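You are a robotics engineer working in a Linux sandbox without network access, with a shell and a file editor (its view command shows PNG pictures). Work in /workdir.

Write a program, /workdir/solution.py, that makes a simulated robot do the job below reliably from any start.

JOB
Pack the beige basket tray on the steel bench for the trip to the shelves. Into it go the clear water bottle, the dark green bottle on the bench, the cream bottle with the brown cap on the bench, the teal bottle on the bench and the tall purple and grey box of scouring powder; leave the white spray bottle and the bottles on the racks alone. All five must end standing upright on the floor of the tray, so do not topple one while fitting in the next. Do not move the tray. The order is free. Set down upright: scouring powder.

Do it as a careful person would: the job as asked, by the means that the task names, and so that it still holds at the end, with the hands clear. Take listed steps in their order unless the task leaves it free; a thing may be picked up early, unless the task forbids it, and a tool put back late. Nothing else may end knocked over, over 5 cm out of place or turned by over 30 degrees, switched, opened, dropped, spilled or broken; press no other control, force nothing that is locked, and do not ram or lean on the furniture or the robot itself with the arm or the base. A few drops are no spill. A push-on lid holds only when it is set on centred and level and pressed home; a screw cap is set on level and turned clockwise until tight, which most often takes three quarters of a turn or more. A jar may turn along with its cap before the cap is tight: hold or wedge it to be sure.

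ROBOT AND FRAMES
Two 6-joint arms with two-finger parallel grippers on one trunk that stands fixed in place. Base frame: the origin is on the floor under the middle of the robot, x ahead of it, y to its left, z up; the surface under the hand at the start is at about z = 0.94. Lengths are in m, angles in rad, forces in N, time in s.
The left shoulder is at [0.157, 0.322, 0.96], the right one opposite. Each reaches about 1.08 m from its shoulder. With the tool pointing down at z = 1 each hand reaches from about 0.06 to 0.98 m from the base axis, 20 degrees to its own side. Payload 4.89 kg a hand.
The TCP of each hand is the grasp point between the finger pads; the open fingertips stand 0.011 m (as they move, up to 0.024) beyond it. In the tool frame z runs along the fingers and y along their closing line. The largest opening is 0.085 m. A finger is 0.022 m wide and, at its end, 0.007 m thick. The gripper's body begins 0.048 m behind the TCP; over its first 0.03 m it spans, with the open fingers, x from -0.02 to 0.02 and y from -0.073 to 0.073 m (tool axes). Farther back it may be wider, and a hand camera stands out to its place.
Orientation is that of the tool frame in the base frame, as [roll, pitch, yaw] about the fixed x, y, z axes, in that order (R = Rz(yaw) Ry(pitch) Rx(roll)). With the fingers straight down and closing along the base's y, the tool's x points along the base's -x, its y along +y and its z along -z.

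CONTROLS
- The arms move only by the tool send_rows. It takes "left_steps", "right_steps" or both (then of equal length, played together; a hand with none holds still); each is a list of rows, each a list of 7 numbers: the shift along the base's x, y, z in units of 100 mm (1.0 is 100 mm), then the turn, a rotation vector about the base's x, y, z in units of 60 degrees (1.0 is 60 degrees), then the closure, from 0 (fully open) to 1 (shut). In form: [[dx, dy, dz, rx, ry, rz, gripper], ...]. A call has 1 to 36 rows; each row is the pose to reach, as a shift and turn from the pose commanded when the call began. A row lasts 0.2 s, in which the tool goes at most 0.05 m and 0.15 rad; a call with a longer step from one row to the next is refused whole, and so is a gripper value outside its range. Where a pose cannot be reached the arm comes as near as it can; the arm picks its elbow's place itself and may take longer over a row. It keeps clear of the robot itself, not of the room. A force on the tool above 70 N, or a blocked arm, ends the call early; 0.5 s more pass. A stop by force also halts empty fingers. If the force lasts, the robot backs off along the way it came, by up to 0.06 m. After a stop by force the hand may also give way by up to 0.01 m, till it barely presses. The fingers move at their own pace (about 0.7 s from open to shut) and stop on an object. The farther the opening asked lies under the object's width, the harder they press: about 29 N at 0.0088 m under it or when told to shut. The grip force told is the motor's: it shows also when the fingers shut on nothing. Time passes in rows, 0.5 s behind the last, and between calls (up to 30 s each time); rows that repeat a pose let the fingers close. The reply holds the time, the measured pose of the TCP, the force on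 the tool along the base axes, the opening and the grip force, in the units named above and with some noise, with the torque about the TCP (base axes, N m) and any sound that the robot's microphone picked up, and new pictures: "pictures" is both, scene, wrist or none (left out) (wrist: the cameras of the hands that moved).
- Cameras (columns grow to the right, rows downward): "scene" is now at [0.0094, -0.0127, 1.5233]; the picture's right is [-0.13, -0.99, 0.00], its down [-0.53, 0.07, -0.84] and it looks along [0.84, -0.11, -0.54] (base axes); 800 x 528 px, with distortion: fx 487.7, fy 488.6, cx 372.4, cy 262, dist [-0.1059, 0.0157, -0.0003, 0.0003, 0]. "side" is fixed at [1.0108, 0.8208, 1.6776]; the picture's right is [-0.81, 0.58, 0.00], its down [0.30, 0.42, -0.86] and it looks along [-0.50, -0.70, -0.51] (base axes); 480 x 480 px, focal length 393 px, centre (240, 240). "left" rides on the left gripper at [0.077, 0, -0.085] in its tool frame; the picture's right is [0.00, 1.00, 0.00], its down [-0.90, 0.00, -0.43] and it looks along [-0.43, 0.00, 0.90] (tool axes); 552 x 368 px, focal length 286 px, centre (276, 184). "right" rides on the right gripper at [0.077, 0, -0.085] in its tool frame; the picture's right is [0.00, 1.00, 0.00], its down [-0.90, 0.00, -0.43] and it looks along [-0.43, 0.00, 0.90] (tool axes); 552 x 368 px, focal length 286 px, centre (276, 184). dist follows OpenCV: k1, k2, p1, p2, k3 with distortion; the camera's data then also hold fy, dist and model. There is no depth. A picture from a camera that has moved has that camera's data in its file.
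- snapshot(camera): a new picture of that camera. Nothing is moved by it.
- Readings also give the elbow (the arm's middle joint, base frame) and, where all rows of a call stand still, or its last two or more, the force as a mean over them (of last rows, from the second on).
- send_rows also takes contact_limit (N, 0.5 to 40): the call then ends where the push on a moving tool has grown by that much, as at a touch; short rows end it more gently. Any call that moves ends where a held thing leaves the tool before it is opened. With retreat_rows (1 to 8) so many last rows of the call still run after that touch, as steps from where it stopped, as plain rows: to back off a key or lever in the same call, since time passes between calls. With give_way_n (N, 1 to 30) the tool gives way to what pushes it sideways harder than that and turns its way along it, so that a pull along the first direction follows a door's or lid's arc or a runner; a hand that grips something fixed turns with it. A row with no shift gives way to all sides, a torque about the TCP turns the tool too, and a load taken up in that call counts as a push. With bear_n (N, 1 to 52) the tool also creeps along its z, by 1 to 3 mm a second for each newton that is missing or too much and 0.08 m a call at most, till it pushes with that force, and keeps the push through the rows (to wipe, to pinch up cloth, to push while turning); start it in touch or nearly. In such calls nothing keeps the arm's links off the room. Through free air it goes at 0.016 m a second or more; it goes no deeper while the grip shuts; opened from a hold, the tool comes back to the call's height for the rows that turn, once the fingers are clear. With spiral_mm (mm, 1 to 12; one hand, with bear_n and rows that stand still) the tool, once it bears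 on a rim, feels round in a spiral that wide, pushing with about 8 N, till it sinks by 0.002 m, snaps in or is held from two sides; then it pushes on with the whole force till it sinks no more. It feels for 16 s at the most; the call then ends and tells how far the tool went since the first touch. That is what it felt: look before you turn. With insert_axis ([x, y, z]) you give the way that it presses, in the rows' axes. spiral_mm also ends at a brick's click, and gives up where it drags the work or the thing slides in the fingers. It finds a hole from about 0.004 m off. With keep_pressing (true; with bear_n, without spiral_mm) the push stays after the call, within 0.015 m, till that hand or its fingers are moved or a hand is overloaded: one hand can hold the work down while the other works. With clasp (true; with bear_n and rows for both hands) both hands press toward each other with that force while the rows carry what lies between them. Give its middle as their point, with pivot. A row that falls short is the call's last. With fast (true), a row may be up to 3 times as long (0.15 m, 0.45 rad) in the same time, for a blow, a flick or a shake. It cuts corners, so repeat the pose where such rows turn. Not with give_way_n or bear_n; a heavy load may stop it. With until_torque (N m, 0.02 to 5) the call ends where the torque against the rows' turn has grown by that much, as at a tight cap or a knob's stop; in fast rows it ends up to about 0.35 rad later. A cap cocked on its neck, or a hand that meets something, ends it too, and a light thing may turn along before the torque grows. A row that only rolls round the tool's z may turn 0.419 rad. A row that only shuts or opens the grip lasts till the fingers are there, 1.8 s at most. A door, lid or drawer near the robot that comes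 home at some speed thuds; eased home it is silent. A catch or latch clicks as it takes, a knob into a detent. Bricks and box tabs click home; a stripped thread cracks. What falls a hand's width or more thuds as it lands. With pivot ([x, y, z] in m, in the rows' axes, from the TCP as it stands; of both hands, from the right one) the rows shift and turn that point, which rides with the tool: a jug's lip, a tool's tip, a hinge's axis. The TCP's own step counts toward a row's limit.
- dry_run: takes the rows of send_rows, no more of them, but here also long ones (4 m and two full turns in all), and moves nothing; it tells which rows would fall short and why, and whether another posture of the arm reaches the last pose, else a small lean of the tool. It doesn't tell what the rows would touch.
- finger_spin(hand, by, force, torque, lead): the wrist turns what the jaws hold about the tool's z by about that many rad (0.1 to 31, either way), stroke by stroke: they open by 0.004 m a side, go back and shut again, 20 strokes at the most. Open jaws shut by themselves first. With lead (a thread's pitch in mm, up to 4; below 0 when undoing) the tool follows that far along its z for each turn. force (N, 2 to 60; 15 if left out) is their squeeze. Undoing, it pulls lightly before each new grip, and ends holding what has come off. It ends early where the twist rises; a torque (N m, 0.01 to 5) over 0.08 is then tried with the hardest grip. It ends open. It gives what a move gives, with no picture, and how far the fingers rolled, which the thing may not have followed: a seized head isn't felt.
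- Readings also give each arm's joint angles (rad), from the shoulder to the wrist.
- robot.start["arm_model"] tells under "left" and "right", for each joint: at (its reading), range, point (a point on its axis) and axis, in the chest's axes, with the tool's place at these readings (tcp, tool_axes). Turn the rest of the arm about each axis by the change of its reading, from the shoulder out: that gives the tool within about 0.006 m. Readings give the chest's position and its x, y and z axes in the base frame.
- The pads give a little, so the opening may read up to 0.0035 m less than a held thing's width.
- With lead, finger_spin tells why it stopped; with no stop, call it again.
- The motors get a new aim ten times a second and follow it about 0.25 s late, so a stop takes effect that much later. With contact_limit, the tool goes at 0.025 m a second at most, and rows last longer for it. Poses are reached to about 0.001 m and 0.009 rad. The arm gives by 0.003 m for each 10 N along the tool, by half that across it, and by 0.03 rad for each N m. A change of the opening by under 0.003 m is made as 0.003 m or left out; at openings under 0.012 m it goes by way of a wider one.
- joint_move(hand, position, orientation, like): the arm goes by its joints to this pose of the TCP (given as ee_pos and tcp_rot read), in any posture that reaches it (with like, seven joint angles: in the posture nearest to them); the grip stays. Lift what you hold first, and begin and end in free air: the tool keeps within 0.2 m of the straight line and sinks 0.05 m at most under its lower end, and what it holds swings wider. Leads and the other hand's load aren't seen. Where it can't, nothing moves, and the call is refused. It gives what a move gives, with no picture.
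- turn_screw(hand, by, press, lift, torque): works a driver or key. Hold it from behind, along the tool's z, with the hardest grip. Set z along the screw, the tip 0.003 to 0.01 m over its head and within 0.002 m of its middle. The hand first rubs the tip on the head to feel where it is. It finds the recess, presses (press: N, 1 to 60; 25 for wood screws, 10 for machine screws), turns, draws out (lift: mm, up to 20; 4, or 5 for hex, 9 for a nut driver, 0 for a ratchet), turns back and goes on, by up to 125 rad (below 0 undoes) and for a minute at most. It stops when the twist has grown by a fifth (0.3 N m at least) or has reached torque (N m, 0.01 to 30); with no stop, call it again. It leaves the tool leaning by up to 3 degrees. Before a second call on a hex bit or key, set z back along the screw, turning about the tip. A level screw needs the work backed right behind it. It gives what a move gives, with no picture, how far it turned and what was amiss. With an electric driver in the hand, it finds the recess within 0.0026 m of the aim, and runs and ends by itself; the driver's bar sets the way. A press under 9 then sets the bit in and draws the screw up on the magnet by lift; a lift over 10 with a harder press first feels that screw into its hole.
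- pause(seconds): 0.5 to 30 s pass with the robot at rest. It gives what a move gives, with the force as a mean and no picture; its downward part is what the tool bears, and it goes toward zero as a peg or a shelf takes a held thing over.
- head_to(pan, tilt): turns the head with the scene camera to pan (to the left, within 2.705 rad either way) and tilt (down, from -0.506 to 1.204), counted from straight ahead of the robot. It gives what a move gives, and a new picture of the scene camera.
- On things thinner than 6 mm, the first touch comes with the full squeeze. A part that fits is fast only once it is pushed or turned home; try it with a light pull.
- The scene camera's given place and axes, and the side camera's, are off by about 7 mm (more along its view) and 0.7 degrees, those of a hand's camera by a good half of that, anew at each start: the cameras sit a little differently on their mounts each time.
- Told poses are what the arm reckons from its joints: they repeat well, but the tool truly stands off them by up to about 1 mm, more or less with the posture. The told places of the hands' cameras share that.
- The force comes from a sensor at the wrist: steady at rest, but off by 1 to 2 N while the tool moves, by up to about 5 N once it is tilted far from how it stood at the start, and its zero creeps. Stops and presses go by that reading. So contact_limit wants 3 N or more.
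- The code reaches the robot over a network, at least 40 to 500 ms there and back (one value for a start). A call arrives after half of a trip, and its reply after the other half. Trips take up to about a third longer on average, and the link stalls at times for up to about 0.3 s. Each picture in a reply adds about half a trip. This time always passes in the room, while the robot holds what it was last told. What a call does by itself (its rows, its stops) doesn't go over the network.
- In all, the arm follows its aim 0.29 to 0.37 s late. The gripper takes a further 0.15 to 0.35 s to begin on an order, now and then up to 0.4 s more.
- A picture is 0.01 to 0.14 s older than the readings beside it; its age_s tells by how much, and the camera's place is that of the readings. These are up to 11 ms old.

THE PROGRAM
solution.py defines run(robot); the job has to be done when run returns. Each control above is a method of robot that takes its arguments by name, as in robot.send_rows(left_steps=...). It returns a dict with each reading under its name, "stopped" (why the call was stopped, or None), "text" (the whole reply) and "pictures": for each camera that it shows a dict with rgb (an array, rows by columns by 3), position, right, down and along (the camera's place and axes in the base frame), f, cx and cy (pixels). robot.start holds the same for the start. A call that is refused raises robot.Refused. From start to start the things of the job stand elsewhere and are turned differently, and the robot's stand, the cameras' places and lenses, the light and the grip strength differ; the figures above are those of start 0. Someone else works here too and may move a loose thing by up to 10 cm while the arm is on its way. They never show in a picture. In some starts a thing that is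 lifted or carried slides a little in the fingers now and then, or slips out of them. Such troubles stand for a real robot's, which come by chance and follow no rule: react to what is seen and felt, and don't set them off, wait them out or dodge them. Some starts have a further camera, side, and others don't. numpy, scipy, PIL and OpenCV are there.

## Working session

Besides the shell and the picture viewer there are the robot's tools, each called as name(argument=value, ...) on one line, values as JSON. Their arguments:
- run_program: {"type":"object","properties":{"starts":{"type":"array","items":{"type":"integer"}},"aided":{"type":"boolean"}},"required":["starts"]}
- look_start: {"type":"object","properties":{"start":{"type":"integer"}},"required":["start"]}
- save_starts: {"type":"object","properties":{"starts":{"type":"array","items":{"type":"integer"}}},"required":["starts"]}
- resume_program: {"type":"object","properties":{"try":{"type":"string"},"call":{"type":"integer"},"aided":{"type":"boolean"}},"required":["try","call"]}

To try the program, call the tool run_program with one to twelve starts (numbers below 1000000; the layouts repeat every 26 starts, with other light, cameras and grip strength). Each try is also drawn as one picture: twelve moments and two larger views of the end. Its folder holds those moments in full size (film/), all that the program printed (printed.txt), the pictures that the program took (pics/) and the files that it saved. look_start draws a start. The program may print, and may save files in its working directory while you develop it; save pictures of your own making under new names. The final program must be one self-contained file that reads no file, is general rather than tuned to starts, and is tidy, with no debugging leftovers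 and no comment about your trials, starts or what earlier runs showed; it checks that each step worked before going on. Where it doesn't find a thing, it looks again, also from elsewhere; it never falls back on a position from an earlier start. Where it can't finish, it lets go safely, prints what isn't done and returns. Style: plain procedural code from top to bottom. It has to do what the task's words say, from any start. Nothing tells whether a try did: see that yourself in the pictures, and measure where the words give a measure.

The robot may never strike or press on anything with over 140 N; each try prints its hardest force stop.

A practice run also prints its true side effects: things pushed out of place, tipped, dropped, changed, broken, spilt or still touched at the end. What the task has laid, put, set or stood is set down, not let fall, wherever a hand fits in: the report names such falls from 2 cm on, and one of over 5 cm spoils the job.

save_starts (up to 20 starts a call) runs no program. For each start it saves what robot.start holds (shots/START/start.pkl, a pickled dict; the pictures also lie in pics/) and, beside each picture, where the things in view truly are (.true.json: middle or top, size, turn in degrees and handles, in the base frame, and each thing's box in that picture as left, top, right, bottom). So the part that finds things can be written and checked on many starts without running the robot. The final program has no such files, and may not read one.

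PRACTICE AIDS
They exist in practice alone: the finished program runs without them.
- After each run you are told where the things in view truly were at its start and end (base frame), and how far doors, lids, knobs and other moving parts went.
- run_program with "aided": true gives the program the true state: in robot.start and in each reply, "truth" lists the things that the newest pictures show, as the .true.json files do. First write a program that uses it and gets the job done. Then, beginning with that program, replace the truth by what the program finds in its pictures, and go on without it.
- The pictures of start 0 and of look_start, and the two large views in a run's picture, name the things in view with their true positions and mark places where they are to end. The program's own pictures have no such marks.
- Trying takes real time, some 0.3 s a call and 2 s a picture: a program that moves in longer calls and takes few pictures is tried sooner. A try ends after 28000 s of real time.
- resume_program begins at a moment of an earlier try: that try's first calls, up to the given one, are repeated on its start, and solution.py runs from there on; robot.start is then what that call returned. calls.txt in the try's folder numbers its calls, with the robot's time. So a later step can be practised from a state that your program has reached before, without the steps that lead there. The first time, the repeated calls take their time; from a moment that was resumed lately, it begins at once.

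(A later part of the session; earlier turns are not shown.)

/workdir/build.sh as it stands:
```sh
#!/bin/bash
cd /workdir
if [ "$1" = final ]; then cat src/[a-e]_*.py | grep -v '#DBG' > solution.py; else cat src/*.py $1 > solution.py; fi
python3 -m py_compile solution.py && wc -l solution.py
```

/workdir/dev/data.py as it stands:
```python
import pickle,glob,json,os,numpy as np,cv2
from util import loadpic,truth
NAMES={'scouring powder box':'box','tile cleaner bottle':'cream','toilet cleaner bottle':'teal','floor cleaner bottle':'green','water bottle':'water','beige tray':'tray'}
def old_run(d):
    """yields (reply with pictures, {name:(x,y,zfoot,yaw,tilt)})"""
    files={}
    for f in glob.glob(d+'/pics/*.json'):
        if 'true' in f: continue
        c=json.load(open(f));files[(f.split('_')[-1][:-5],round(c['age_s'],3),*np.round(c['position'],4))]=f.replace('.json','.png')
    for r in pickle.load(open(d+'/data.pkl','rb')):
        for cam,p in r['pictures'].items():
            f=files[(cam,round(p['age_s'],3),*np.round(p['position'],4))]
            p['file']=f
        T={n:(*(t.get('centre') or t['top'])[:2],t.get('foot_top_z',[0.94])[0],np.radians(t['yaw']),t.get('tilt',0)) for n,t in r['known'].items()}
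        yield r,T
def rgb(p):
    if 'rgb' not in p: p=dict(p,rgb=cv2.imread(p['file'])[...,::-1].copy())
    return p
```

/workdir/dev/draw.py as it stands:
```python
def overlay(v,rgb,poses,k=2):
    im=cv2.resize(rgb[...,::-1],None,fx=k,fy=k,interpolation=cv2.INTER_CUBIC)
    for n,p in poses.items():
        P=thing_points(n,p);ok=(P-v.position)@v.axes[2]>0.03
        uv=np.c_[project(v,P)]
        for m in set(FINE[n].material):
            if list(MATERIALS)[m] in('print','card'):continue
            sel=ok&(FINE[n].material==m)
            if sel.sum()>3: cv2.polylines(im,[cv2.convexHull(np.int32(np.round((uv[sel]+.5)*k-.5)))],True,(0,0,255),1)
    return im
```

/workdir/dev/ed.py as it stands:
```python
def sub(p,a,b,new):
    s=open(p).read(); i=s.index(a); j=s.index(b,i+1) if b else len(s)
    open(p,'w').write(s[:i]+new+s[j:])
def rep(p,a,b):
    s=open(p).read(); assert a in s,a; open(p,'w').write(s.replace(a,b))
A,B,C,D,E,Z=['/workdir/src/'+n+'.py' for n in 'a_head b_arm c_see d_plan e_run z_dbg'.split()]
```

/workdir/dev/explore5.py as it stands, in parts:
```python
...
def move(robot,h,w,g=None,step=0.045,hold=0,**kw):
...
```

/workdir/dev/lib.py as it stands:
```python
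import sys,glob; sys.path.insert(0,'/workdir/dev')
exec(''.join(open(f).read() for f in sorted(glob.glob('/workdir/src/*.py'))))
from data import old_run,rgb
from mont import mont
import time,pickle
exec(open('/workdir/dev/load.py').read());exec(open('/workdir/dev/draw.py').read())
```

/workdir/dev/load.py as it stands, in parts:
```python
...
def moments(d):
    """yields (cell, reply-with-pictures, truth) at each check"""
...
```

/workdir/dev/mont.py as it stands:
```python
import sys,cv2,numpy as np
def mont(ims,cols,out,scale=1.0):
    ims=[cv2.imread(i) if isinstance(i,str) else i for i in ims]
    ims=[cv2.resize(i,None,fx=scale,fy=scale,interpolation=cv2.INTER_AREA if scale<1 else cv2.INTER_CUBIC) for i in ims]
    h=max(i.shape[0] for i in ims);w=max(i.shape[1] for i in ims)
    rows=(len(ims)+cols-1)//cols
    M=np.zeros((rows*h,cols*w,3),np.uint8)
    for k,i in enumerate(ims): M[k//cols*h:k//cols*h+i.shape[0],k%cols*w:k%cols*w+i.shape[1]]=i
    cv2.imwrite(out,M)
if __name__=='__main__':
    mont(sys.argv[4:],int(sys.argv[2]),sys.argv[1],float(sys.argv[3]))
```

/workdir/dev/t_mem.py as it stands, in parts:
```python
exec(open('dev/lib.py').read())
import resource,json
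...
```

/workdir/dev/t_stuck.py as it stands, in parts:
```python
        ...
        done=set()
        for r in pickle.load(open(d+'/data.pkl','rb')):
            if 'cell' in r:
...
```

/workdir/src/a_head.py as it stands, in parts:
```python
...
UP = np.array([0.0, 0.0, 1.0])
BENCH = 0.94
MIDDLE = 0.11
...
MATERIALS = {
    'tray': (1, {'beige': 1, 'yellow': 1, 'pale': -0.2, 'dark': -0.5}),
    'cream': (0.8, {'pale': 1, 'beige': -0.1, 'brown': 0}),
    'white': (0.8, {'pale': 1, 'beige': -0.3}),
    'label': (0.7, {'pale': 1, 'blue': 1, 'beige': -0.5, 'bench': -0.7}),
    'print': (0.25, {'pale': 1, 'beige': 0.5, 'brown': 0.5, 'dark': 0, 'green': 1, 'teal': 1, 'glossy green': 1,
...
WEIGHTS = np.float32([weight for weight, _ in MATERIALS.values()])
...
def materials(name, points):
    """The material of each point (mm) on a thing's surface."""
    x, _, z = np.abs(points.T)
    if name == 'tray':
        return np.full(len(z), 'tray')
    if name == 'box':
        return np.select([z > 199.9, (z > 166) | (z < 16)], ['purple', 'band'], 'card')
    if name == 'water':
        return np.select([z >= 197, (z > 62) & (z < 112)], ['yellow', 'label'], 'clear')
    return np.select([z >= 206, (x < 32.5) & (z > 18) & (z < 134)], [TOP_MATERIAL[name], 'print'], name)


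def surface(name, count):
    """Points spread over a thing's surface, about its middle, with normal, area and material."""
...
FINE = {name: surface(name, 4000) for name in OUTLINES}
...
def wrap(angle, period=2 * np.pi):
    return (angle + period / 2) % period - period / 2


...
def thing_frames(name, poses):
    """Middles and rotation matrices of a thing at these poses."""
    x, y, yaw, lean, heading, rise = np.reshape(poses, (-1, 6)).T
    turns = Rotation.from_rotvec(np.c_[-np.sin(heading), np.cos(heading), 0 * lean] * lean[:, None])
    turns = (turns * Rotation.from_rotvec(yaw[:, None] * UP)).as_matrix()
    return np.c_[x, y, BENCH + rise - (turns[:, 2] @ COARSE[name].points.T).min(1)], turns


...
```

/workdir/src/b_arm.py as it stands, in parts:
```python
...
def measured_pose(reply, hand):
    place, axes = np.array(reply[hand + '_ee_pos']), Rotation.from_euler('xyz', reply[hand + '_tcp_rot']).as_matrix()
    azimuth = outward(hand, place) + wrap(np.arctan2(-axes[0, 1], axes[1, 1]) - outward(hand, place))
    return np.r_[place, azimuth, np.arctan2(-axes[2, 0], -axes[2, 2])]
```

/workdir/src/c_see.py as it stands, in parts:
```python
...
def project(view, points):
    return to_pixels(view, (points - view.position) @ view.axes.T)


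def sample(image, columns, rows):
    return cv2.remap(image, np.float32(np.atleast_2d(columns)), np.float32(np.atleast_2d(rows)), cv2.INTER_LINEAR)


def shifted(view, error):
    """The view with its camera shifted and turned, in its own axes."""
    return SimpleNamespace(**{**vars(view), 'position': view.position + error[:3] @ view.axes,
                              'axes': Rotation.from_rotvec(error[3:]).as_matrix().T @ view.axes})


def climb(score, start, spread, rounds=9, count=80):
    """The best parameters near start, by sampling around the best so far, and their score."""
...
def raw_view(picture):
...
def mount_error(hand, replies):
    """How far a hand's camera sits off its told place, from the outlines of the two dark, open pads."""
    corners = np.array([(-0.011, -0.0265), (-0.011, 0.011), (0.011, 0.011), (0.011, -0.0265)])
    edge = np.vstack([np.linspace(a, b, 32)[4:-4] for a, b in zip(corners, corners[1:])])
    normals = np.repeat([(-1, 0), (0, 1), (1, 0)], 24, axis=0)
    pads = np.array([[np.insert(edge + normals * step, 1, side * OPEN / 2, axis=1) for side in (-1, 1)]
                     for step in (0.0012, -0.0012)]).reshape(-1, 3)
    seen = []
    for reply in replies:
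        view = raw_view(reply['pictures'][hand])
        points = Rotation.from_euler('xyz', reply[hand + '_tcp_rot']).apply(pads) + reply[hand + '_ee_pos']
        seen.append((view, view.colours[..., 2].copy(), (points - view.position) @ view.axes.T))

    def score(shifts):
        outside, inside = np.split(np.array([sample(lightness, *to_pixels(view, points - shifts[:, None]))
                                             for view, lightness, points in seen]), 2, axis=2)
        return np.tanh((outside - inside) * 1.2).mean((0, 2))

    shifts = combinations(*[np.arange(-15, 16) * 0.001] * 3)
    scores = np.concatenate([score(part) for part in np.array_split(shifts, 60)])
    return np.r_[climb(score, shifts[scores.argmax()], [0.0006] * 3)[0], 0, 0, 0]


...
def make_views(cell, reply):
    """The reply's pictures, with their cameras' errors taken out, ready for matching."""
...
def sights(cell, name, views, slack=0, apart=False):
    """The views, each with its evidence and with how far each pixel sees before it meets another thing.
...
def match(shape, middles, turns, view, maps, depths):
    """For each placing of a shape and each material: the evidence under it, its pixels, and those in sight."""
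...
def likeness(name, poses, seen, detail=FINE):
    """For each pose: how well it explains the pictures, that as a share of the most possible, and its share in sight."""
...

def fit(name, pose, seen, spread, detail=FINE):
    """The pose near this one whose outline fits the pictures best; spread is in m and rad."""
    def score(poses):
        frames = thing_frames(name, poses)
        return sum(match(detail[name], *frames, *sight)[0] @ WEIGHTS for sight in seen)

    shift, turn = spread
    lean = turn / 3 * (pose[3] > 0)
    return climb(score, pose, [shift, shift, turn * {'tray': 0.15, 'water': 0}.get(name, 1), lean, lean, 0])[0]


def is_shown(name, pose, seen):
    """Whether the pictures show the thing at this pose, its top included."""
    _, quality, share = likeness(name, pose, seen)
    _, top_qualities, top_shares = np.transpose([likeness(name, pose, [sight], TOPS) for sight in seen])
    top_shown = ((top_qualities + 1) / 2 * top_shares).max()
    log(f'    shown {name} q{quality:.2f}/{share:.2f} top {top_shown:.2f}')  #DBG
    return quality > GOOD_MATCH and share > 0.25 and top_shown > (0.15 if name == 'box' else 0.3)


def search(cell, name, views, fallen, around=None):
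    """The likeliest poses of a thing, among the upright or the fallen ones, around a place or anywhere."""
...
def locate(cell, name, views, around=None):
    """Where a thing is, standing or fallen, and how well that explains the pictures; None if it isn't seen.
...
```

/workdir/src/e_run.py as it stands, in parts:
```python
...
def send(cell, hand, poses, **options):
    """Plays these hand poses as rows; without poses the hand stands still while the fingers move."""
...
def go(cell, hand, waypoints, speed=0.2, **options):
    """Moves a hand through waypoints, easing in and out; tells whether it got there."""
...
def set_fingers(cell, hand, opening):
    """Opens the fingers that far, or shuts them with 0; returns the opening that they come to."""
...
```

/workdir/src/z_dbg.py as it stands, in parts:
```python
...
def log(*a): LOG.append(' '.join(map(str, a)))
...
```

View /workdir/dev/m.png

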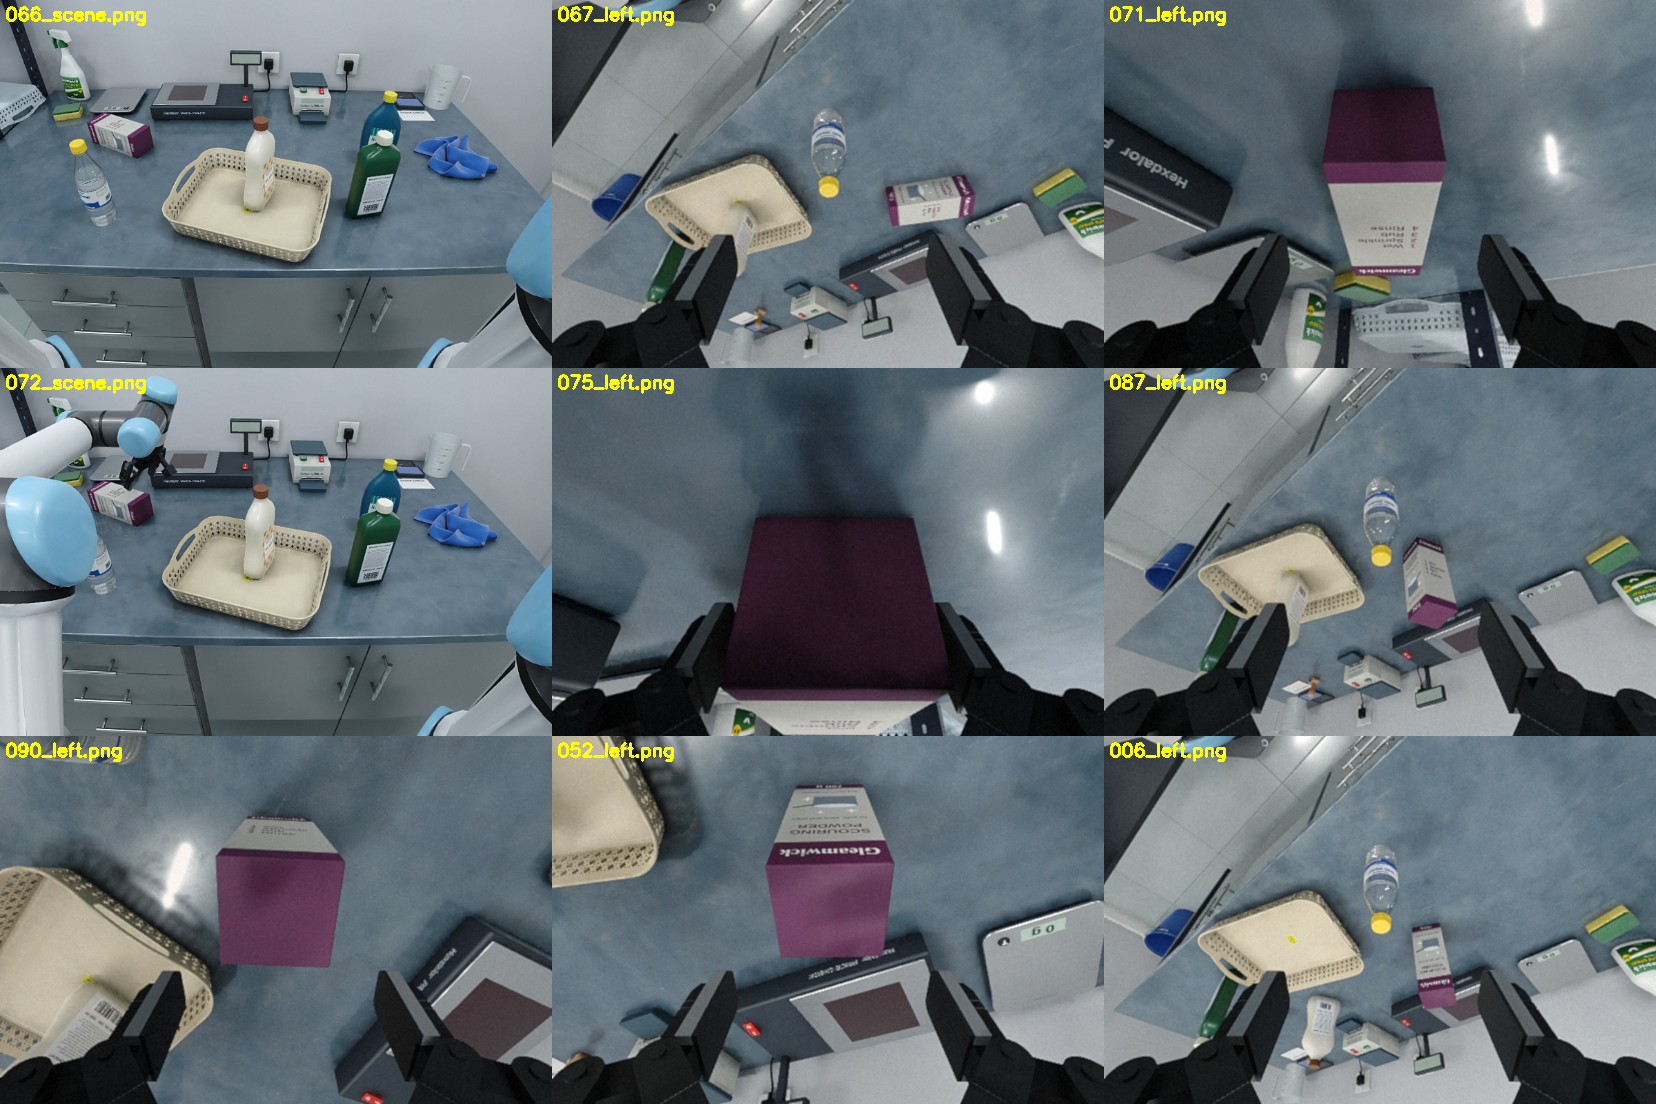

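```bash
cd /workdir; export OMP_NUM_THREADS=1 OPENBLAS_NUM_THREADS=1; ls runs | tr '\n' ' ' | tail -c 1500; cat > dev/t_faces.py <<'E'
exec(open('dev/lib.py').read())
ims=[]
for d in sorted(glob.glob('runs/015_*')+glob.glob('runs/016_*'))[:14]:
    if not glob.glob(d+'/data.pkl'): continue
    best={}
    for cell,reply,truth in moments(d):
        if 'box' not in truth or 'box' not in cell.poses or cell.held=='box' or cell.poses['box'][3]>0: continue
        pose=cell.poses['box'].copy(); ty=np.radians(truth['box']['yaw'])
        pose[2]=ty+wrap(pose[2]-ty,np.pi/2)
        for cam,p in reply['pictures'].items():
            v=shifted(raw_view(p),cell.errors[cam])
            for k in range(4):
                a=pose[2]+k*np.pi/2;n=np.array([np.cos(a),np.sin(a),0]);t=np.cross(UP,n)
                c=np.r_[pose[:2],BENCH+pose[5]]+n*.0375
                ray=v.position-(c+.1*UP);q=(n@ray)/np.linalg.norm(ray)**3*v.fx**2
                u,z=np.meshgrid(np.linspace(-.045,.045,135),np.linspace(.21,-.01,330))
                P=c+u[...,None]*t+z[...,None]*UP
                cu,ro=project(v,P)
                if cu.min()<0 or ro.min()<0 or cu.max()>v.size[1] or ro.max()>v.size[0]: continue
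                if q>best.get(k,(2e5,))[0]: best[k]=(q,sample(p['rgb'],cu,ro)[...,::-1].copy())
    for k,(q,im) in best.items(): ims.append((k,-q,len(ims),im))
rows=[]
for k in range(4):
    r=[x[3] for x in sorted(x for x in ims if x[0]==k)][:6]
    for im in r:
        cv2.putText(im,str(k),(2,12),0,.5,(0,255,255),1)
        for z in range(0,201,10): cv2.line(im,(0,int((210-z)*1.5)),(8 if z%50 else 14,int((210-z)*1.5)),(0,0,255),1)
    r+=[np.zeros((330,135,3),np.uint8)]*(6-len(r));rows.append(np.hstack(r))
cv2.imwrite('dev/m.png',np.vstack([np.hstack(rows[:2]),np.hstack(rows[2:])]))
E
python3 dev/t_faces.py
```

```text
003_start1 003_start12 003_start5 004_start1 004_start2 004_start7 005_start10 005_start11 005_start13 005_start14 005_start15 005_start16 005_start3 005_start33 005_start4 005_start59 005_start8 005_start9 006_start0 007_start59 007_start7 007_start8 007_start9 008_start0 009_start1 009_start2 009_start59 009_start7 009_start8 009_start9 010_start107 010_start108 010_start109 010_start110 010_start114 010_start115 010_start116 010_start117 010_start118 010_start119 010_start120 010_start121 011_start130 011_start131 011_start132 011_start133 011_start134 011_start135 012_start131 013_start132 014_start131 015_start140 015_start141 015_start142 015_start143 015_start144 015_start145 016_start146 016_start147 016_start148 016_start149 016_start150 016_start151 016_start152 016_start153 017_start130 017_start131 017_start132 017_start133 017_start134 017_start135 017_start147 017_start152 018_start200 018_start201 018_start202 018_start203 018_start204 018_start205 018_start206 018_start207 018_start208 018_start209 018_start210 018_start211 
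```

View /workdir/dev/m.png

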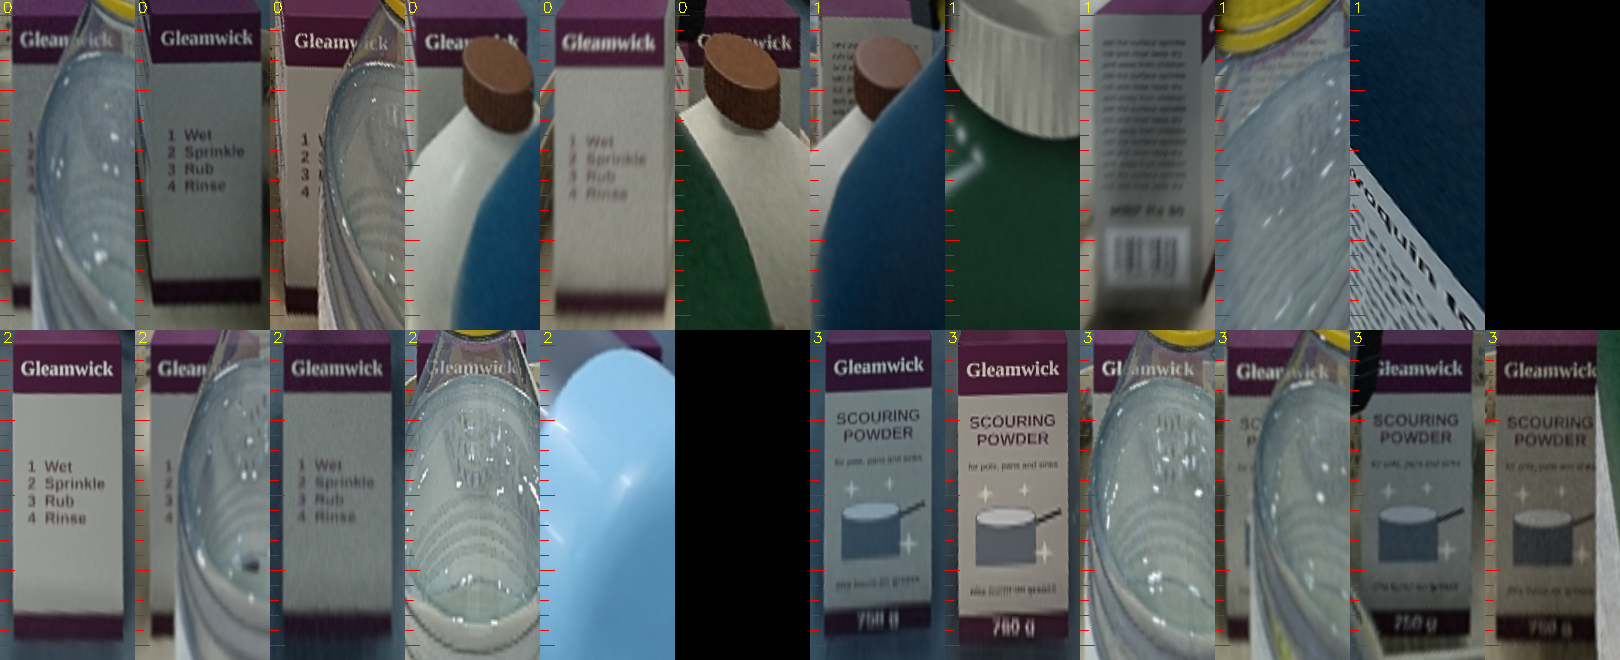

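```bash
cd /workdir; export OMP_NUM_THREADS=1 OPENBLAS_NUM_THREADS=1; python3 - <<'E'
exec(open('dev/ed.py').read())
rep(A,"np.select([z > 199.9, (z > 166) | (z < 16)], ['purple', 'band'], 'card')","np.select([(z > 199.9) | (z < 0.1), (z > 167) | (z < 20)], ['purple', 'band'], 'card')")
E
cat > dev/t_flip.py <<'E'
exec(open('dev/lib.py').read())
def flipped(p): return np.array([p[0],p[1],2*p[4]-p[2],np.pi-p[3],p[4]+np.pi,p[5]])
def fitscore(pose,seen):
    fr=thing_frames('box',pose); return sum(match(FINE['box'],*fr,*s)[0]@WEIGHTS for s in seen)[0]
sh=surface('box',20000);z=sh.points[:,2]+MIDDLE
def zone(a,b):
    k=(z>a)&(z<b); return SimpleNamespace(points=sh.points[k],normals=sh.normals[k],area=sh.area[k],material=np.full(k.sum(),list(MATERIALS).index('purple')))
ZT,ZF=zone(.167,.18),zone(.02,.033)
def zq(pose,seen):
    fr=thing_frames('box',pose);out=[]
    for Zz in (ZT,ZF):
        m=sum(match(Zz,*fr,*s)[:,0].sum(1) for s in seen); out.append(((m[0]+m[2])/2/(m[2]+20),m[2]))
    return out
for d in sys.argv[1:]:
    for i,(cell,reply,truth) in enumerate(moments(d)):
        if 'box' not in cell.poses or cell.held=='box': continue
        p=cell.poses['box']
        if p[3]==0 and i>12: continue
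        seen=sights(cell,'box',make_views(cell,reply))
        if likeness('box',p,seen)[2]<.3: continue
        res=[]
        for q in (p,flipped(p)):
            fr=lambda ps: sum(match(FINE['box'],*thing_frames('box',ps),*s)[0]@WEIGHTS for s in seen)
            q,s=climb(fr,q,[.005,.005,.12,.04*(p[3]>0),.04*(p[3]>0),0]); res.append((q,s))
        a,b=zq(res[0][0],seen),zq(res[1][0],seen)
        print(d[5:],i,''.join(c[0] for c in reply['pictures']),np.round(p[[0,1,3]],2),f'fit {res[0][1]:.0f} flip/fit {res[1][1]/res[0][1]:.3f}  zones top {a[0][0]:.2f}({a[0][1]:.0f}) foot {a[1][0]:.2f}({a[1][1]:.0f}) | flipped top {b[0][0]:.2f} foot {b[1][0]:.2f}',flush=True)
E
grep -l "box \[.* [01]\.[0-9]* *[-0-9.]* 0\. *\]" runs/*/log.txt | head -0; grep -E "(FOUND|MOVED) box" runs/01*/log.txt | cut -c1-120; python3 dev/t_flip.py runs/018_start210 runs/018_start200 runs/018_start203 runs/018_start204
```

```text
runs/015_start141/log.txt:   FOUND box [0.591 0.372 1.052 0.    0.    0.   ]
runs/016_start146/log.txt:   MOVED box [ 0.843  0.431 -0.116  0.     0.     0.   ]
runs/016_start149/log.txt:   MOVED box [0.603 0.476 1.735 0.    0.    0.   ]
runs/016_start150/log.txt:   MOVED box [0.634 0.112 0.942 0.    0.    0.   ]
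runs/018_start210/log.txt:   FOUND box [0.889 0.407 4.213 1.568 4.209 0.   ]
018_start210 0 slr [0.83 0.3  0.  ] fit 7252 flip/fit 0.877  zones top 0.88(644) foot 0.07(437) | flipped top 0.08 foot 0.88
018_start210 1 rs [0.83 0.3  0.  ] fit 4501 flip/fit 0.887  zones top 0.91(397) foot 0.11(293) | flipped top 0.46 foot 0.71
018_start210 2 slr [0.83 0.3  0.  ] fit 7300 flip/fit 0.878  zones top 0.88(651) foot 0.07(441) | flipped top 0.13 foot 0.86
018_start210 3 slr [0.83 0.3  0.  ] fit 7300 flip/fit 0.878  zones top 0.88(651) foot 0.07(441) | flipped top 0.11 foot 0.87
018_start210 4 rs [0.83 0.3  0.  ] fit 4500 flip/fit 0.886  zones top 0.91(397) foot 0.10(293) | flipped top 0.45 foot 0.72
018_start210 5 rs [0.83 0.3  0.  ] fit 4521 flip/fit 0.887  zones top 0.91(397) foot 0.09(293) | flipped top 0.45 foot 0.72
018_start210 6 rs [0.83 0.3  0.  ] fit 4492 flip/fit 0.885  zones top 0.91(397) foot 0.10(293) | flipped top 0.45 foot 0.71
018_start210 7 slr [0.83 0.3  0.  ] fit 7138 flip/fit 0.878  zones top 0.88(651) foot 0.07(404) | flipped top 0.10 foot 0.87
018_start210 8 ls [0.83 0.3  0.  ] fit 25031 flip/fit 0.949  zones top 0.83(1333) foot 0.09(507) | flipped top 0.22 foot 0.50
018_start210 11 slr [0.89 0.41 1.57] fit 5457 flip/fit 1.121  zones top 0.10(489) foot 0.81(466) | flipped top 0.84 foot 0.04
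018_start210 12 ls [0.89 0.41 1.54] fit 21715 flip/fit 1.024  zones top 0.01(1444) foot 0.71(270) | flipped top 0.69 foot 0.01
018_start200 0 slr [0.62 0.22 0.  ] fit 8874 flip/fit 0.885  zones top 0.84(801) foot 0.06(442) | flipped top 0.07 foot 0.84
018_start200 1 rs [0.62 0.22 0.  ] fit 6071 flip/fit 0.878  zones top 0.90(531) foot 0.08(370) | flipped top 0.11 foot 0.91
018_start200 2 rs [0.62 0.22 0.  ] fit 6075 flip/fit 0.878  zones top 0.91(531) foot 0.07(370) | flipped top 0.22 foot 0.87
018_start200 3 rs [0.62 0.22 0.  ] fit 5666 flip/fit 0.870  zones top 0.90(532) foot 0.06(371) | flipped top 0.16 foot 0.88
018_start200 4 slr [0.62 0.22 0.  ] fit 8988 flip/fit 0.888  zones top 0.84(801) foot 0.06(442) | flipped top 0.06 foot 0.84
018_start200 5 ls [0.62 0.23 0.  ] fit 28771 flip/fit 0.967  zones top 0.66(1035) foot 0.09(462) | flipped top 0.12 foot 0.54
018_start200 8 slr [0.54 0.03 0.  ] fit 7442 flip/fit 0.890  zones top 0.86(561) foot 0.05(439) | flipped top 0.06 foot 0.86
018_start200 9 rs [0.54 0.03 0.  ] fit 5754 flip/fit 0.900  zones top 0.90(445) foot 0.08(299) | flipped top 0.74 foot 0.50
018_start200 10 rs [0.54 0.03 0.  ] fit 5701 flip/fit 0.900  zones top 0.91(446) foot 0.11(299) | flipped top 0.80 foot 0.44
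018_start200 11 rs [0.54 0.03 0.  ] fit 5598 flip/fit 0.891  zones top 0.89(445) foot 0.07(299) | flipped top 0.23 foot 0.86
018_start200 12 slr [0.54 0.03 0.  ] fit 7372 flip/fit 0.888  zones top 0.87(555) foot 0.05(438) | flipped top 0.09 foot 0.87
018_start203 0 slr [0.74 0.32 0.  ] fit 6041 flip/fit 0.880  zones top 0.86(597) foot 0.07(213) | flipped top 0.09 foot 0.86
018_start203 1 ls [0.74 0.32 0.  ] fit 2412 flip/fit 0.907  zones top 0.81(297) foot 0.00(0) | flipped top 0.00 foot 0.21
018_start203 2 ls [0.74 0.32 0.  ] fit 2087 flip/fit 0.905  zones top 0.81(258) foot 0.00(0) | flipped top 0.00 foot 0.34
018_start203 4 ls [0.74 0.32 0.  ] fit 2749 flip/fit 0.997  zones top 0.75(388) foot 0.00(0) | flipped top 0.00 foot 0.04
018_start203 5 slr [0.74 0.32 0.  ] fit 6008 flip/fit 0.878  zones top 0.86(601) foot 0.06(214) | flipped top 0.06 foot 0.86
018_start203 6 ls [0.74 0.32 0.  ] fit 26293 flip/fit 0.948  zones top 0.87(1660) foot 0.11(397) | flipped top 0.41 foot 0.50
018_start203 9 slr [ 0.64 -0.05  0.  ] fit 6928 flip/fit 0.883  zones top 0.71(681) foot 0.03(434) | flipped top 0.09 foot 0.67
018_start203 10 rs [ 0.64 -0.05  0.  ] fit 4199 flip/fit 0.881  zones top 0.87(377) foot 0.04(260) | flipped top 0.63 foot 0.35
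018_start203 11 rs [ 0.64 -0.05  0.  ] fit 4206 flip/fit 0.882  zones top 0.87(376) foot 0.05(259) | flipped top 0.60 foot 0.38
018_start203 12 rs [ 0.64 -0.05  0.  ] fit 4229 flip/fit 0.882  zones top 0.87(378) foot 0.05(260) | flipped top 0.62 foot 0.36
018_start204 0 slr [0.88 0.28 0.  ] fit 6409 flip/fit 0.861  zones top 0.87(669) foot 0.04(359) | flipped top 0.05 foot 0.87
018_start204 1 ls [0.88 0.28 0.  ] fit 2546 flip/fit 0.870  zones top 0.85(290) foot 0.03(230) | flipped top 0.64 foot 0.36
018_start204 2 ls [0.88 0.28 0.  ] fit 2949 flip/fit 0.918  zones top 0.78(318) foot 0.11(70) | flipped top 0.32 foot 0.27
018_start204 3 ls [0.88 0.28 0.  ] fit 3033 flip/fit 0.867  zones top 0.85(311) foot 0.05(233) | flipped top 0.14 foot 0.78
018_start204 4 slr [0.88 0.28 0.  ] fit 6221 flip/fit 0.861  zones top 0.87(671) foot 0.05(303) | flipped top 0.05 foot 0.87
018_start204 5 ls [0.88 0.28 0.  ] fit 27762 flip/fit 0.946  zones top 0.89(1820) foot 0.11(419) | flipped top 0.29 foot 0.26
018_start204 6 ls [0.88 0.28 0.  ] fit 26773 flip/fit 0.947  zones top 0.88(1807) foot 0.22(613) | flipped top 0.42 foot 0.45
018_start204 9 slr [0.67 0.07 0.  ] fit 7366 flip/fit 0.871  zones top 0.87(639) foot 0.03(512) | flipped top 0.06 foot 0.85
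018_start204 10 rs [0.67 0.07 0.  ] fit 4501 flip/fit 0.888  zones top 0.88(379) foot 0.03(267) | flipped top 0.65 foot 0.31
018_start204 11 rs [0.67 0.07 0.  ] fit 4520 flip/fit 0.889  zones top 0.88(380) foot 0.03(267) | flipped top 0.66 foot 0.33
018_start204 12 rs [0.67 0.07 0.  ] fit 19504 flip/fit 0.920  zones top 0.78(1434) foot 0.05(588) | flipped top 0.20 foot 0.22
```

```bash
cd /workdir; export OMP_NUM_THREADS=1 OPENBLAS_NUM_THREADS=1; python3 - <<'E'
exec(open('dev/ed.py').read())
sub(C,'def fit(','def is_shown(','''def fit(name, pose, seen, spread, detail=FINE):
    """The pose near this one whose outline fits the pictures best; spread is in m and rad.

    A fallen box is also tried end for end, as only the widths of its bands tell its top from its foot."""
    def score(poses):
        frames = thing_frames(name, poses)
        return sum(match(detail[name], *frames, *sight)[0] @ WEIGHTS for sight in seen)

    shift, turn = spread
    tip = turn / 3 * (pose[3] > 0)
    spread = [shift, shift, turn * {'tray': 0.15, 'water': 0}.get(name, 1), tip, tip, 0]
    best, best_score = climb(score, pose, spread)
    if name == 'box' and best[3] > 0.8:
        x, y, yaw, lean, heading, rise = best
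        other, other_score = climb(score, (x, y, 2 * heading - yaw, np.pi - lean, heading + np.pi, rise), spread)
        if other_score > 1.02 * best_score:
            return other
    return best


''')
E
cat dev/h_drop.py; cat > dev/t_210.py <<'E'
exec(open('dev/lib.py').read())
for i,(cell,reply,truth) in enumerate(moments('runs/018_start210')):
    if i in (11,12):
        v=make_views(cell,reply);p=cell.poses.pop('box')
        for k in range(3):
            if i==11: print(i,locate(cell,'box',v,np.array([.81,.25])))
            else: print(i,fit('box',p,sights(cell,'box',v),(0.005,0.12)))
E
python3 dev/t_210.py
```

```text
# practice harness: lets things fall on purpose
HR = SimpleNamespace(rng=None, left=2)
real_carry = carry
def carry(cell, move, poses, speed):
    if HR.rng is None: HR.rng = np.random.default_rng(int(cell.robot.start['pictures']['scene']['f'] * 1000) + SEED); HR.turn = HR.rng.integers(0, 4); HR.n = 0
    if speed != 0.1 or HR.left == 0: return real_carry(cell, move, poses, speed)
    HR.n += 1
    if HR.n <= HR.turn: return real_carry(cell, move, poses, speed)
    HR.left -= 1; HR.turn = HR.n + HR.rng.integers(1, 3)
    path = between(np.array(poses), 8); hand = move.hand
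    margin = tray_margin(cell.poses['tray'], path[:, None, :3])
    mode = HR.rng.choice(MODES)
    if mode == 'rim':
        k = max(2, int(np.argmax(margin > HR.rng.uniform(-0.06, 0.015))))
        real_carry(cell, move, path[:k], speed)
    else:
        k = max(2, int(HR.rng.uniform(0, 0.7) * np.argmax(margin > -0.05)))
        real_carry(cell, move, path[:k], speed)
        here = measured_pose(cell.reply, hand)
        go(cell, hand, [here + (0, 0, -0.06, 0, 0.5 * (1 if here[4] < 0.35 and HR.rng.random() < 0.6 else -1))], 0.1)
    log('DROP', move.name, mode)
    cell.closure[hand] = 0.0; send(cell, hand, None)
    here = measured_pose(cell.reply, hand)
    go(cell, hand, [here + (0, 0, 0.04, 0, 0)], 0.1)
    set_fingers(cell, hand, 0)
    return False
SEED, MODES = 0, ['rim', 'tilt']
11 (array([0.89901826, 0.42640234, 1.0696269 , 1.57902662, 1.06883601,
       0.        ]), np.float32(166.22562))
11 (array([0.89937031, 0.42629718, 1.06650033, 1.57895237, 1.06509103,
       0.        ]), np.float32(166.33223))
11 (array([0.899229  , 0.42638227, 1.06853275, 1.57848394, 1.06788125,
       0.        ]), np.float32(166.32954))
12 [0.89418933 0.42666899 4.25982847 1.59571645 7.39297149 0.        ]
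12 [0.89511403 0.42622921 4.25238608 1.59373523 7.38202252 0.        ]
12 [0.88661459 0.40766089 4.27151696 1.53837705 4.24140415 0.        ]
```

```bash
cd /workdir; export OMP_NUM_THREADS=1 OPENBLAS_NUM_THREADS=1; python3 - <<'E'
exec(open('dev/ed.py').read())
rep(C,'''        x, y, yaw, lean, heading, rise = best
        other, other_score = climb(score, (x, y, 2 * heading - yaw, np.pi - lean, heading + np.pi, rise), spread)
''','''        _, _, yaw, lean, heading, rise = best
        x, y = best[:2] + (0.2 - 2 * MIDDLE) * np.sin(lean) * np.array([np.cos(heading), np.sin(heading)])
        other, other_score = climb(score, (x, y, 2 * heading - yaw, np.pi - lean, heading + np.pi, rise), spread)
''')
E
python3 dev/t_210.py
cat > dev/h_box.py <<'E'


# practice harness: lets the box fall once
HR = SimpleNamespace(rng=None, left=1)
real_carry = carry
def carry(cell, move, poses, speed):
    if HR.rng is None: HR.rng = np.random.default_rng(int(cell.robot.start['pictures']['scene']['f'] * 1000))
    if speed != 0.1 or HR.left == 0 or move.name != 'box': return real_carry(cell, move, poses, speed)
    HR.left -= 1
    hand = move.hand
    here = measured_pose(cell.reply, hand)
    go(cell, hand, [here + (0, 0, -0.04, 0, 0.55 * (1 if here[4] < 0.35 and HR.rng.random() < 0.5 else -1))], 0.1)
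    log('DROP', move.name)
    cell.closure[hand] = 0.0; send(cell, hand, None)
    here = measured_pose(cell.reply, hand)
    go(cell, hand, [here + (0, 0, 0.04, 0, 0)], 0.1)
    set_fingers(cell, hand, 0)
    return False
E
./build.sh dev/h_box.py
```

```text
11 (array([0.89901826, 0.42640234, 1.0696269 , 1.57902662, 1.06883601,
       0.        ]), np.float32(166.22562))
11 (array([0.89937031, 0.42629718, 1.06650033, 1.57895237, 1.06509103,
       0.        ]), np.float32(166.33223))
11 (array([0.899229  , 0.42638227, 1.06853275, 1.57848394, 1.06788125,
       0.        ]), np.float32(166.32954))
12 [0.89497701 0.42661058 4.25516195 1.59127086 7.38617144 0.        ]
12 [0.89557777 0.42636923 4.24566062 1.59042925 7.3806686  0.        ]
12 [0.89602229 0.4263695  4.23887328 1.59076841 7.37781045 0.        ]
1209 solution.py
```

run_program(starts=[210,200,203,204,205,207], aided=true)

```text
start 210: the program ran to its end; ended at 434 s after 156 calls; force stops 0; side effects: none; picture: runs/019_start210/film.png
truly, at the start (base frame, m): scouring powder box middle [0.831, 0.303, 1.04], turned -114.0 degrees; beige tray top [0.601, 0.0, 0.943], turned -107.0 degrees; tile cleaner bottle middle [0.876, -0.159, 1.051], turned 26.0 degrees; toilet cleaner bottle middle [0.793, -0.357, 1.051], turned -100.0 degrees; floor cleaner bottle middle [0.591, -0.279, 1.051], turned 102.0 degrees; water bottle middle [0.565, 0.36, 1.046], turned -129.0 degrees; bottle cap middle [0.591, -0.279, 1.156], turned 102.0 degrees; lid middle [0.565, 0.36, 1.15], turned -129.0 degrees; basket tray middle [0.601, 0.0, 0.978], turned -107.0 degrees; bottle cap middle [0.793, -0.357, 1.156], turned -100.0 degrees; bottle cap middle [0.876, -0.159, 1.156], turned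 26.0 degrees
truly, at the end (base frame, m): scouring powder box middle [0.687, 0.07, 1.043], turned 161.0 degrees; beige tray top [0.601, 0.0, 0.943], turned -107.0 degrees; tile cleaner bottle middle [0.638, -0.021, 1.054], turned -23.0 degrees; toilet cleaner bottle middle [0.627, -0.116, 1.054], turned -35.0 degrees; floor cleaner bottle middle [0.509, -0.067, 1.054], turned 99.0 degrees; water bottle middle [0.568, 0.111, 1.049], turned -132.0 degrees
truly, parts that move: print key slides from 0 (shut) to 3 (open) mm: -0 at the start, -0 to -0 on the way, -0 at the end; printer switch turns from 8 (shut) to -8 (open) degrees: 8 at the start, 8 to 8 on the way, 8 at the end; price checker switch turns from 8 (shut) to -8 (open) degrees: 8 at the start, 8 to 8 on the way, 8 at the end; printer lid turns from 0 (shut) to 100 (open) degrees: -0 at the start, -0 to -0 on the way, -0 at the end; kitchen scale tare button slides from 0 (shut) to 2 (open) mm: -0 at the start, -0 to -0 on the way, -0 at the end; top drawer unit drawer slides from 0 (shut) to 465 (open) mm: 0 at the start, 0 to 0 on the way, 0 at the end
All five things stand upright in the tray.
cpu 131s moves 8 slips 2 FOUND:cream FOUND:box FOUND:box

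start 200: the program ran to its end; ended at 261 s after 105 calls; force stops 0; side effects: scouring powder tipped; scouring powder was dropped, not set down; picture: runs/019_start200/film.png
truly, at the start (base frame, m): scouring powder box middle [0.619, 0.227, 1.04], turned -105.0 degrees; beige tray top [0.489, -0.059, 0.943], turned 95.0 degrees; tile cleaner bottle middle [0.785, -0.139, 1.051], turned -120.0 degrees; toilet cleaner bottle middle [0.91, -0.514, 1.051], turned 20.0 degrees; floor cleaner bottle middle [0.477, -0.349, 1.051], turned 30.0 degrees; water bottle middle [0.483, 0.36, 1.046], turned 42.0 degrees; bottle cap middle [0.477, -0.349, 1.156], turned 30.0 degrees; lid middle [0.483, 0.36, 1.15], turned 42.0 degrees; bottle cap middle [0.785, -0.139, 1.156], turned -120.0 degrees; basket tray middle [0.489, -0.059, 0.978], turned 95.0 degrees
truly, at the end (base frame, m): scouring powder box middle [0.656, 0.18, 0.977], turned -120.0 degrees; beige tray top [0.489, -0.059, 0.943], turned 95.0 degrees; tile cleaner bottle middle [0.538, -0.063, 1.054], turned 174.0 degrees; toilet cleaner bottle middle [0.553, -0.159, 1.054], turned 2.0 degrees; floor cleaner bottle middle [0.427, -0.153, 1.054], turned 86.0 degrees; water bottle middle [0.424, 0.025, 1.049], turned 42.0 degrees; bottle cap middle [0.427, -0.153, 1.159], turned 86.0 degrees
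truly, parts that move: price checker switch turns from 8 (shut) to -8 (open) degrees: 8 at the start, 8 to 8 on the way, 8 at the end; print key slides from 0 (shut) to 3 (open) mm: -0 at the start, -0 to -0 on the way, -0 at the end; printer switch turns from 8 (shut) to -8 (open) degrees: 8 at the start, 8 to 8 on the way, 8 at the end; top drawer unit drawer slides from 0 (shut) to 465 (open) mm: 0 at the start, 0 to 0 on the way, 0 at the end; printer lid turns from 0 (shut) to 100 (open) degrees: -0 at the start, -0 to -0 on the way, -0 at the end
Not standing in the tray: box
cpu 77s moves 5 slips 0 FOUND:box NUDGED:green

start 203: the program ran to its end; ended at 449 s after 180 calls; force stops 0; side effects: none; picture: runs/019_start203/film.png
truly, at the start (base frame, m): scouring powder box middle [0.741, 0.319, 1.04], turned -119.0 degrees; beige tray top [0.602, -0.15, 0.943], turned -76.0 degrees; tile cleaner bottle middle [0.897, 0.04, 1.051], turned -36.0 degrees; toilet cleaner bottle middle [0.856, -0.383, 1.051], turned 151.0 degrees; floor cleaner bottle middle [0.444, -0.445, 1.051], turned 110.0 degrees; water bottle middle [0.568, 0.22, 1.046], turned 99.0 degrees; bottle cap middle [0.444, -0.445, 1.156], turned 110.0 degrees; basket tray middle [0.602, -0.15, 0.978], turned -76.0 degrees; bottle cap middle [0.856, -0.383, 1.156], turned 151.0 degrees; lid middle [0.568, 0.22, 1.15], turned 99.0 degrees
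truly, at the end (base frame, m): scouring powder box middle [0.637, -0.05, 1.043], turned 103.0 degrees; beige tray top [0.602, -0.15, 0.943], turned -76.0 degrees; tile cleaner bottle middle [0.682, -0.171, 1.054], turned -67.0 degrees; toilet cleaner bottle middle [0.613, -0.257, 1.054], turned -167.0 degrees; floor cleaner bottle middle [0.536, -0.185, 1.054], turned 90.0 degrees; water bottle middle [0.512, -0.07, 1.049], turned 99.0 degrees; bottle cap middle [0.613, -0.257, 1.159], turned -167.0 degrees; bottle cap middle [0.536, -0.185, 1.159], turned 90.0 degrees
truly, parts that move: price checker switch turns from 8 (shut) to -8 (open) degrees: 8 at the start, 8 to 8 on the way, 8 at the end; print key slides from 0 (shut) to 3 (open) mm: -0 at the start, -0 to -0 on the way, -0 at the end; kitchen scale tare button slides from 0 (shut) to 2 (open) mm: -0 at the start, -0 to -0 on the way, -0 at the end; top drawer unit drawer slides from 0 (shut) to 465 (open) mm: 0 at the start, 0 to 0 on the way, 0 at the end; second drawer unit drawer slides from 0 (shut) to 465 (open) mm: 0 at the start, 0 to 0 on the way, 0 at the end; printer switch turns from 8 (shut) to -8 (open) degrees: 8 at the start, 8 to 8 on the way, 8 at the end; printer lid turns from 0 (shut) to 100 (open) degrees: -0 at the start, -0 to -0 on the way, -0 at the end
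All five things stand upright in the tray.
cpu 133s moves 9 slips 2 FOUND:box FOUND:teal FOUND:teal

start 204: the program ran to its end; ended at 379 s after 143 calls; force stops 0; side effects: none; picture: runs/019_start204/film.png
truly, at the start (base frame, m): scouring powder box middle [0.877, 0.283, 1.04], turned -85.0 degrees; beige tray top [0.606, 0.006, 0.943], turned 7.0 degrees; tile cleaner bottle middle [0.952, 0.051, 1.051], turned 180.0 degrees; toilet cleaner bottle middle [0.812, -0.499, 1.051], turned -64.0 degrees; floor cleaner bottle middle [0.666, -0.488, 1.051], turned -62.0 degrees; water bottle middle [0.737, 0.365, 1.046], turned -60.0 degrees; bottle cap middle [0.666, -0.488, 1.156], turned -62.0 degrees; basket tray middle [0.606, 0.006, 0.978], turned 7.0 degrees; bottle cap middle [0.812, -0.499, 1.156], turned -64.0 degrees
truly, at the end (base frame, m): scouring powder box middle [0.69, 0.078, 1.043], turned -176.0 degrees; beige tray top [0.606, 0.006, 0.943], turned 7.0 degrees; tile cleaner bottle middle [0.711, -0.038, 1.054], turned 134.0 degrees; toilet cleaner bottle middle [0.603, -0.044, 1.054], turned -69.0 degrees; floor cleaner bottle middle [0.509, -0.064, 1.054], turned -77.0 degrees; water bottle middle [0.512, 0.061, 1.049], turned -61.0 degrees
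truly, parts that move: price checker switch turns from 8 (shut) to -8 (open) degrees: 8 at the start, 8 to 8 on the way, 8 at the end; print key slides from 0 (shut) to 3 (open) mm: -0 at the start, -0 to -0 on the way, -0 at the end; printer switch turns from 8 (shut) to -8 (open) degrees: 8 at the start, 8 to 8 on the way, 8 at the end; kitchen scale tare button slides from 0 (shut) to 2 (open) mm: -0 at the start, -0 to -0 on the way, -0 at the end; top drawer unit drawer slides from 0 (shut) to 465 (open) mm: 0 at the start, 0 to 0 on the way, 0 at the end
All five things stand upright in the tray.
cpu 111s moves 7 slips 1 FOUND:box FOUND:teal

start 205: the program ran to its end; ended at 407 s after 147 calls; force stops 0; side effects: none; picture: runs/019_start205/film.png
truly, at the start (base frame, m): scouring powder box middle [0.91, 0.406, 1.04], turned -27.0 degrees; beige tray top [0.541, 0.106, 0.943], turned 63.0 degrees; tile cleaner bottle middle [0.861, -0.115, 1.051], turned -5.0 degrees; toilet cleaner bottle middle [0.651, -0.248, 1.051], turned -170.0 degrees; floor cleaner bottle middle [0.515, -0.437, 1.051], turned 20.0 degrees; water bottle middle [0.42, 0.487, 1.046], turned 31.0 degrees; bottle cap middle [0.651, -0.248, 1.156], turned -170.0 degrees; lid middle [0.42, 0.487, 1.15], turned 31.0 degrees; bottle cap middle [0.515, -0.437, 1.156], turned 20.0 degrees; bottle cap middle [0.861, -0.115, 1.156], turned -5.0 degrees; basket tray middle [0.541, 0.106, 0.978], turned 63.0 degrees
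truly, at the end (base frame, m): scouring powder box middle [0.635, 0.16, 1.043], turned -119.0 degrees; beige tray top [0.541, 0.106, 0.943], turned 63.0 degrees; tile cleaner bottle middle [0.542, 0.096, 1.054], turned -32.0 degrees; toilet cleaner bottle middle [0.539, -0.008, 1.054], turned 138.0 degrees; floor cleaner bottle middle [0.435, 0.062, 1.054], turned 81.0 degrees; water bottle middle [0.525, 0.22, 1.049], turned 28.0 degrees; lid middle [0.525, 0.22, 1.153], turned 28.0 degrees
truly, parts that move: printer switch turns from 8 (shut) to -8 (open) degrees: 8 at the start, 8 to 8 on the way, 8 at the end; print key slides from 0 (shut) to 3 (open) mm: -0 at the start, -0 to -0 on the way, -0 at the end; printer lid turns from 0 (shut) to 100 (open) degrees: -0 at the start, -0 to -0 on the way, -0 at the end; price checker switch turns from 8 (shut) to -8 (open) degrees: 8 at the start, 8 to 8 on the way, 8 at the end; kitchen scale tare button slides from 0 (shut) to 2 (open) mm: -0 at the start, -0 to -0 on the way, -0 at the end
All five things stand upright in the tray.
cpu 105s moves 7 slips 0 FOUND:box MOVED:teal NUDGED:teal

start 207: the program ran to its end; ended at 367 s after 144 calls; force stops 0; side effects: none; picture: runs/019_start207/film.png
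truly, at the start (base frame, m): scouring powder box middle [0.766, 0.321, 1.04], turned -134.0 degrees; beige tray top [0.605, 0.027, 0.943], turned -73.0 degrees; tile cleaner bottle middle [0.939, 0.039, 1.051], turned -72.0 degrees; toilet cleaner bottle middle [0.545, -0.483, 1.051], turned -39.0 degrees; floor cleaner bottle middle [0.421, -0.37, 1.051], turned 54.0 degrees; water bottle middle [0.58, 0.345, 1.046], turned 180.0 degrees; bottle cap middle [0.421, -0.37, 1.156], turned 54.0 degrees; lid middle [0.58, 0.345, 1.15], turned 179.0 degrees; bottle cap middle [0.545, -0.483, 1.156], turned -39.0 degrees
truly, at the end (base frame, m): scouring powder box middle [0.635, 0.132, 1.043], turned 106.0 degrees; beige tray top [0.605, 0.027, 0.943], turned -73.0 degrees; tile cleaner bottle middle [0.654, 0.03, 1.054], turned -166.0 degrees; toilet cleaner bottle middle [0.547, -0.034, 1.054], turned -65.0 degrees; floor cleaner bottle middle [0.683, -0.057, 1.054], turned 15.0 degrees; water bottle middle [0.51, 0.104, 1.049], turned 176.0 degrees
truly, parts that move: price checker switch turns from 8 (shut) to -8 (open) degrees: 8 at the start, 8 to 8 on the way, 8 at the end; print key slides from 0 (shut) to 3 (open) mm: -0 at the start, -0 to -0 on the way, -0 at the end; printer switch turns from 8 (shut) to -8 (open) degrees: 8 at the start, 8 to 8 on the way, 8 at the end; kitchen scale tare button slides from 0 (shut) to 2 (open) mm: -0 at the start, -0 to -0 on the way, -0 at the end; top drawer unit drawer slides from 0 (shut) to 465 (open) mm: 0 at the start, 0 to 0 on the way, 0 at the end; second drawer unit drawer slides from 0 (shut) to 465 (open) mm: 0 at the start, 0 to 0 on the way, 0 at the end
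All five things stand upright in the tray.
cpu 102s moves 7 slips 0 FOUND:box NUDGED:green
```

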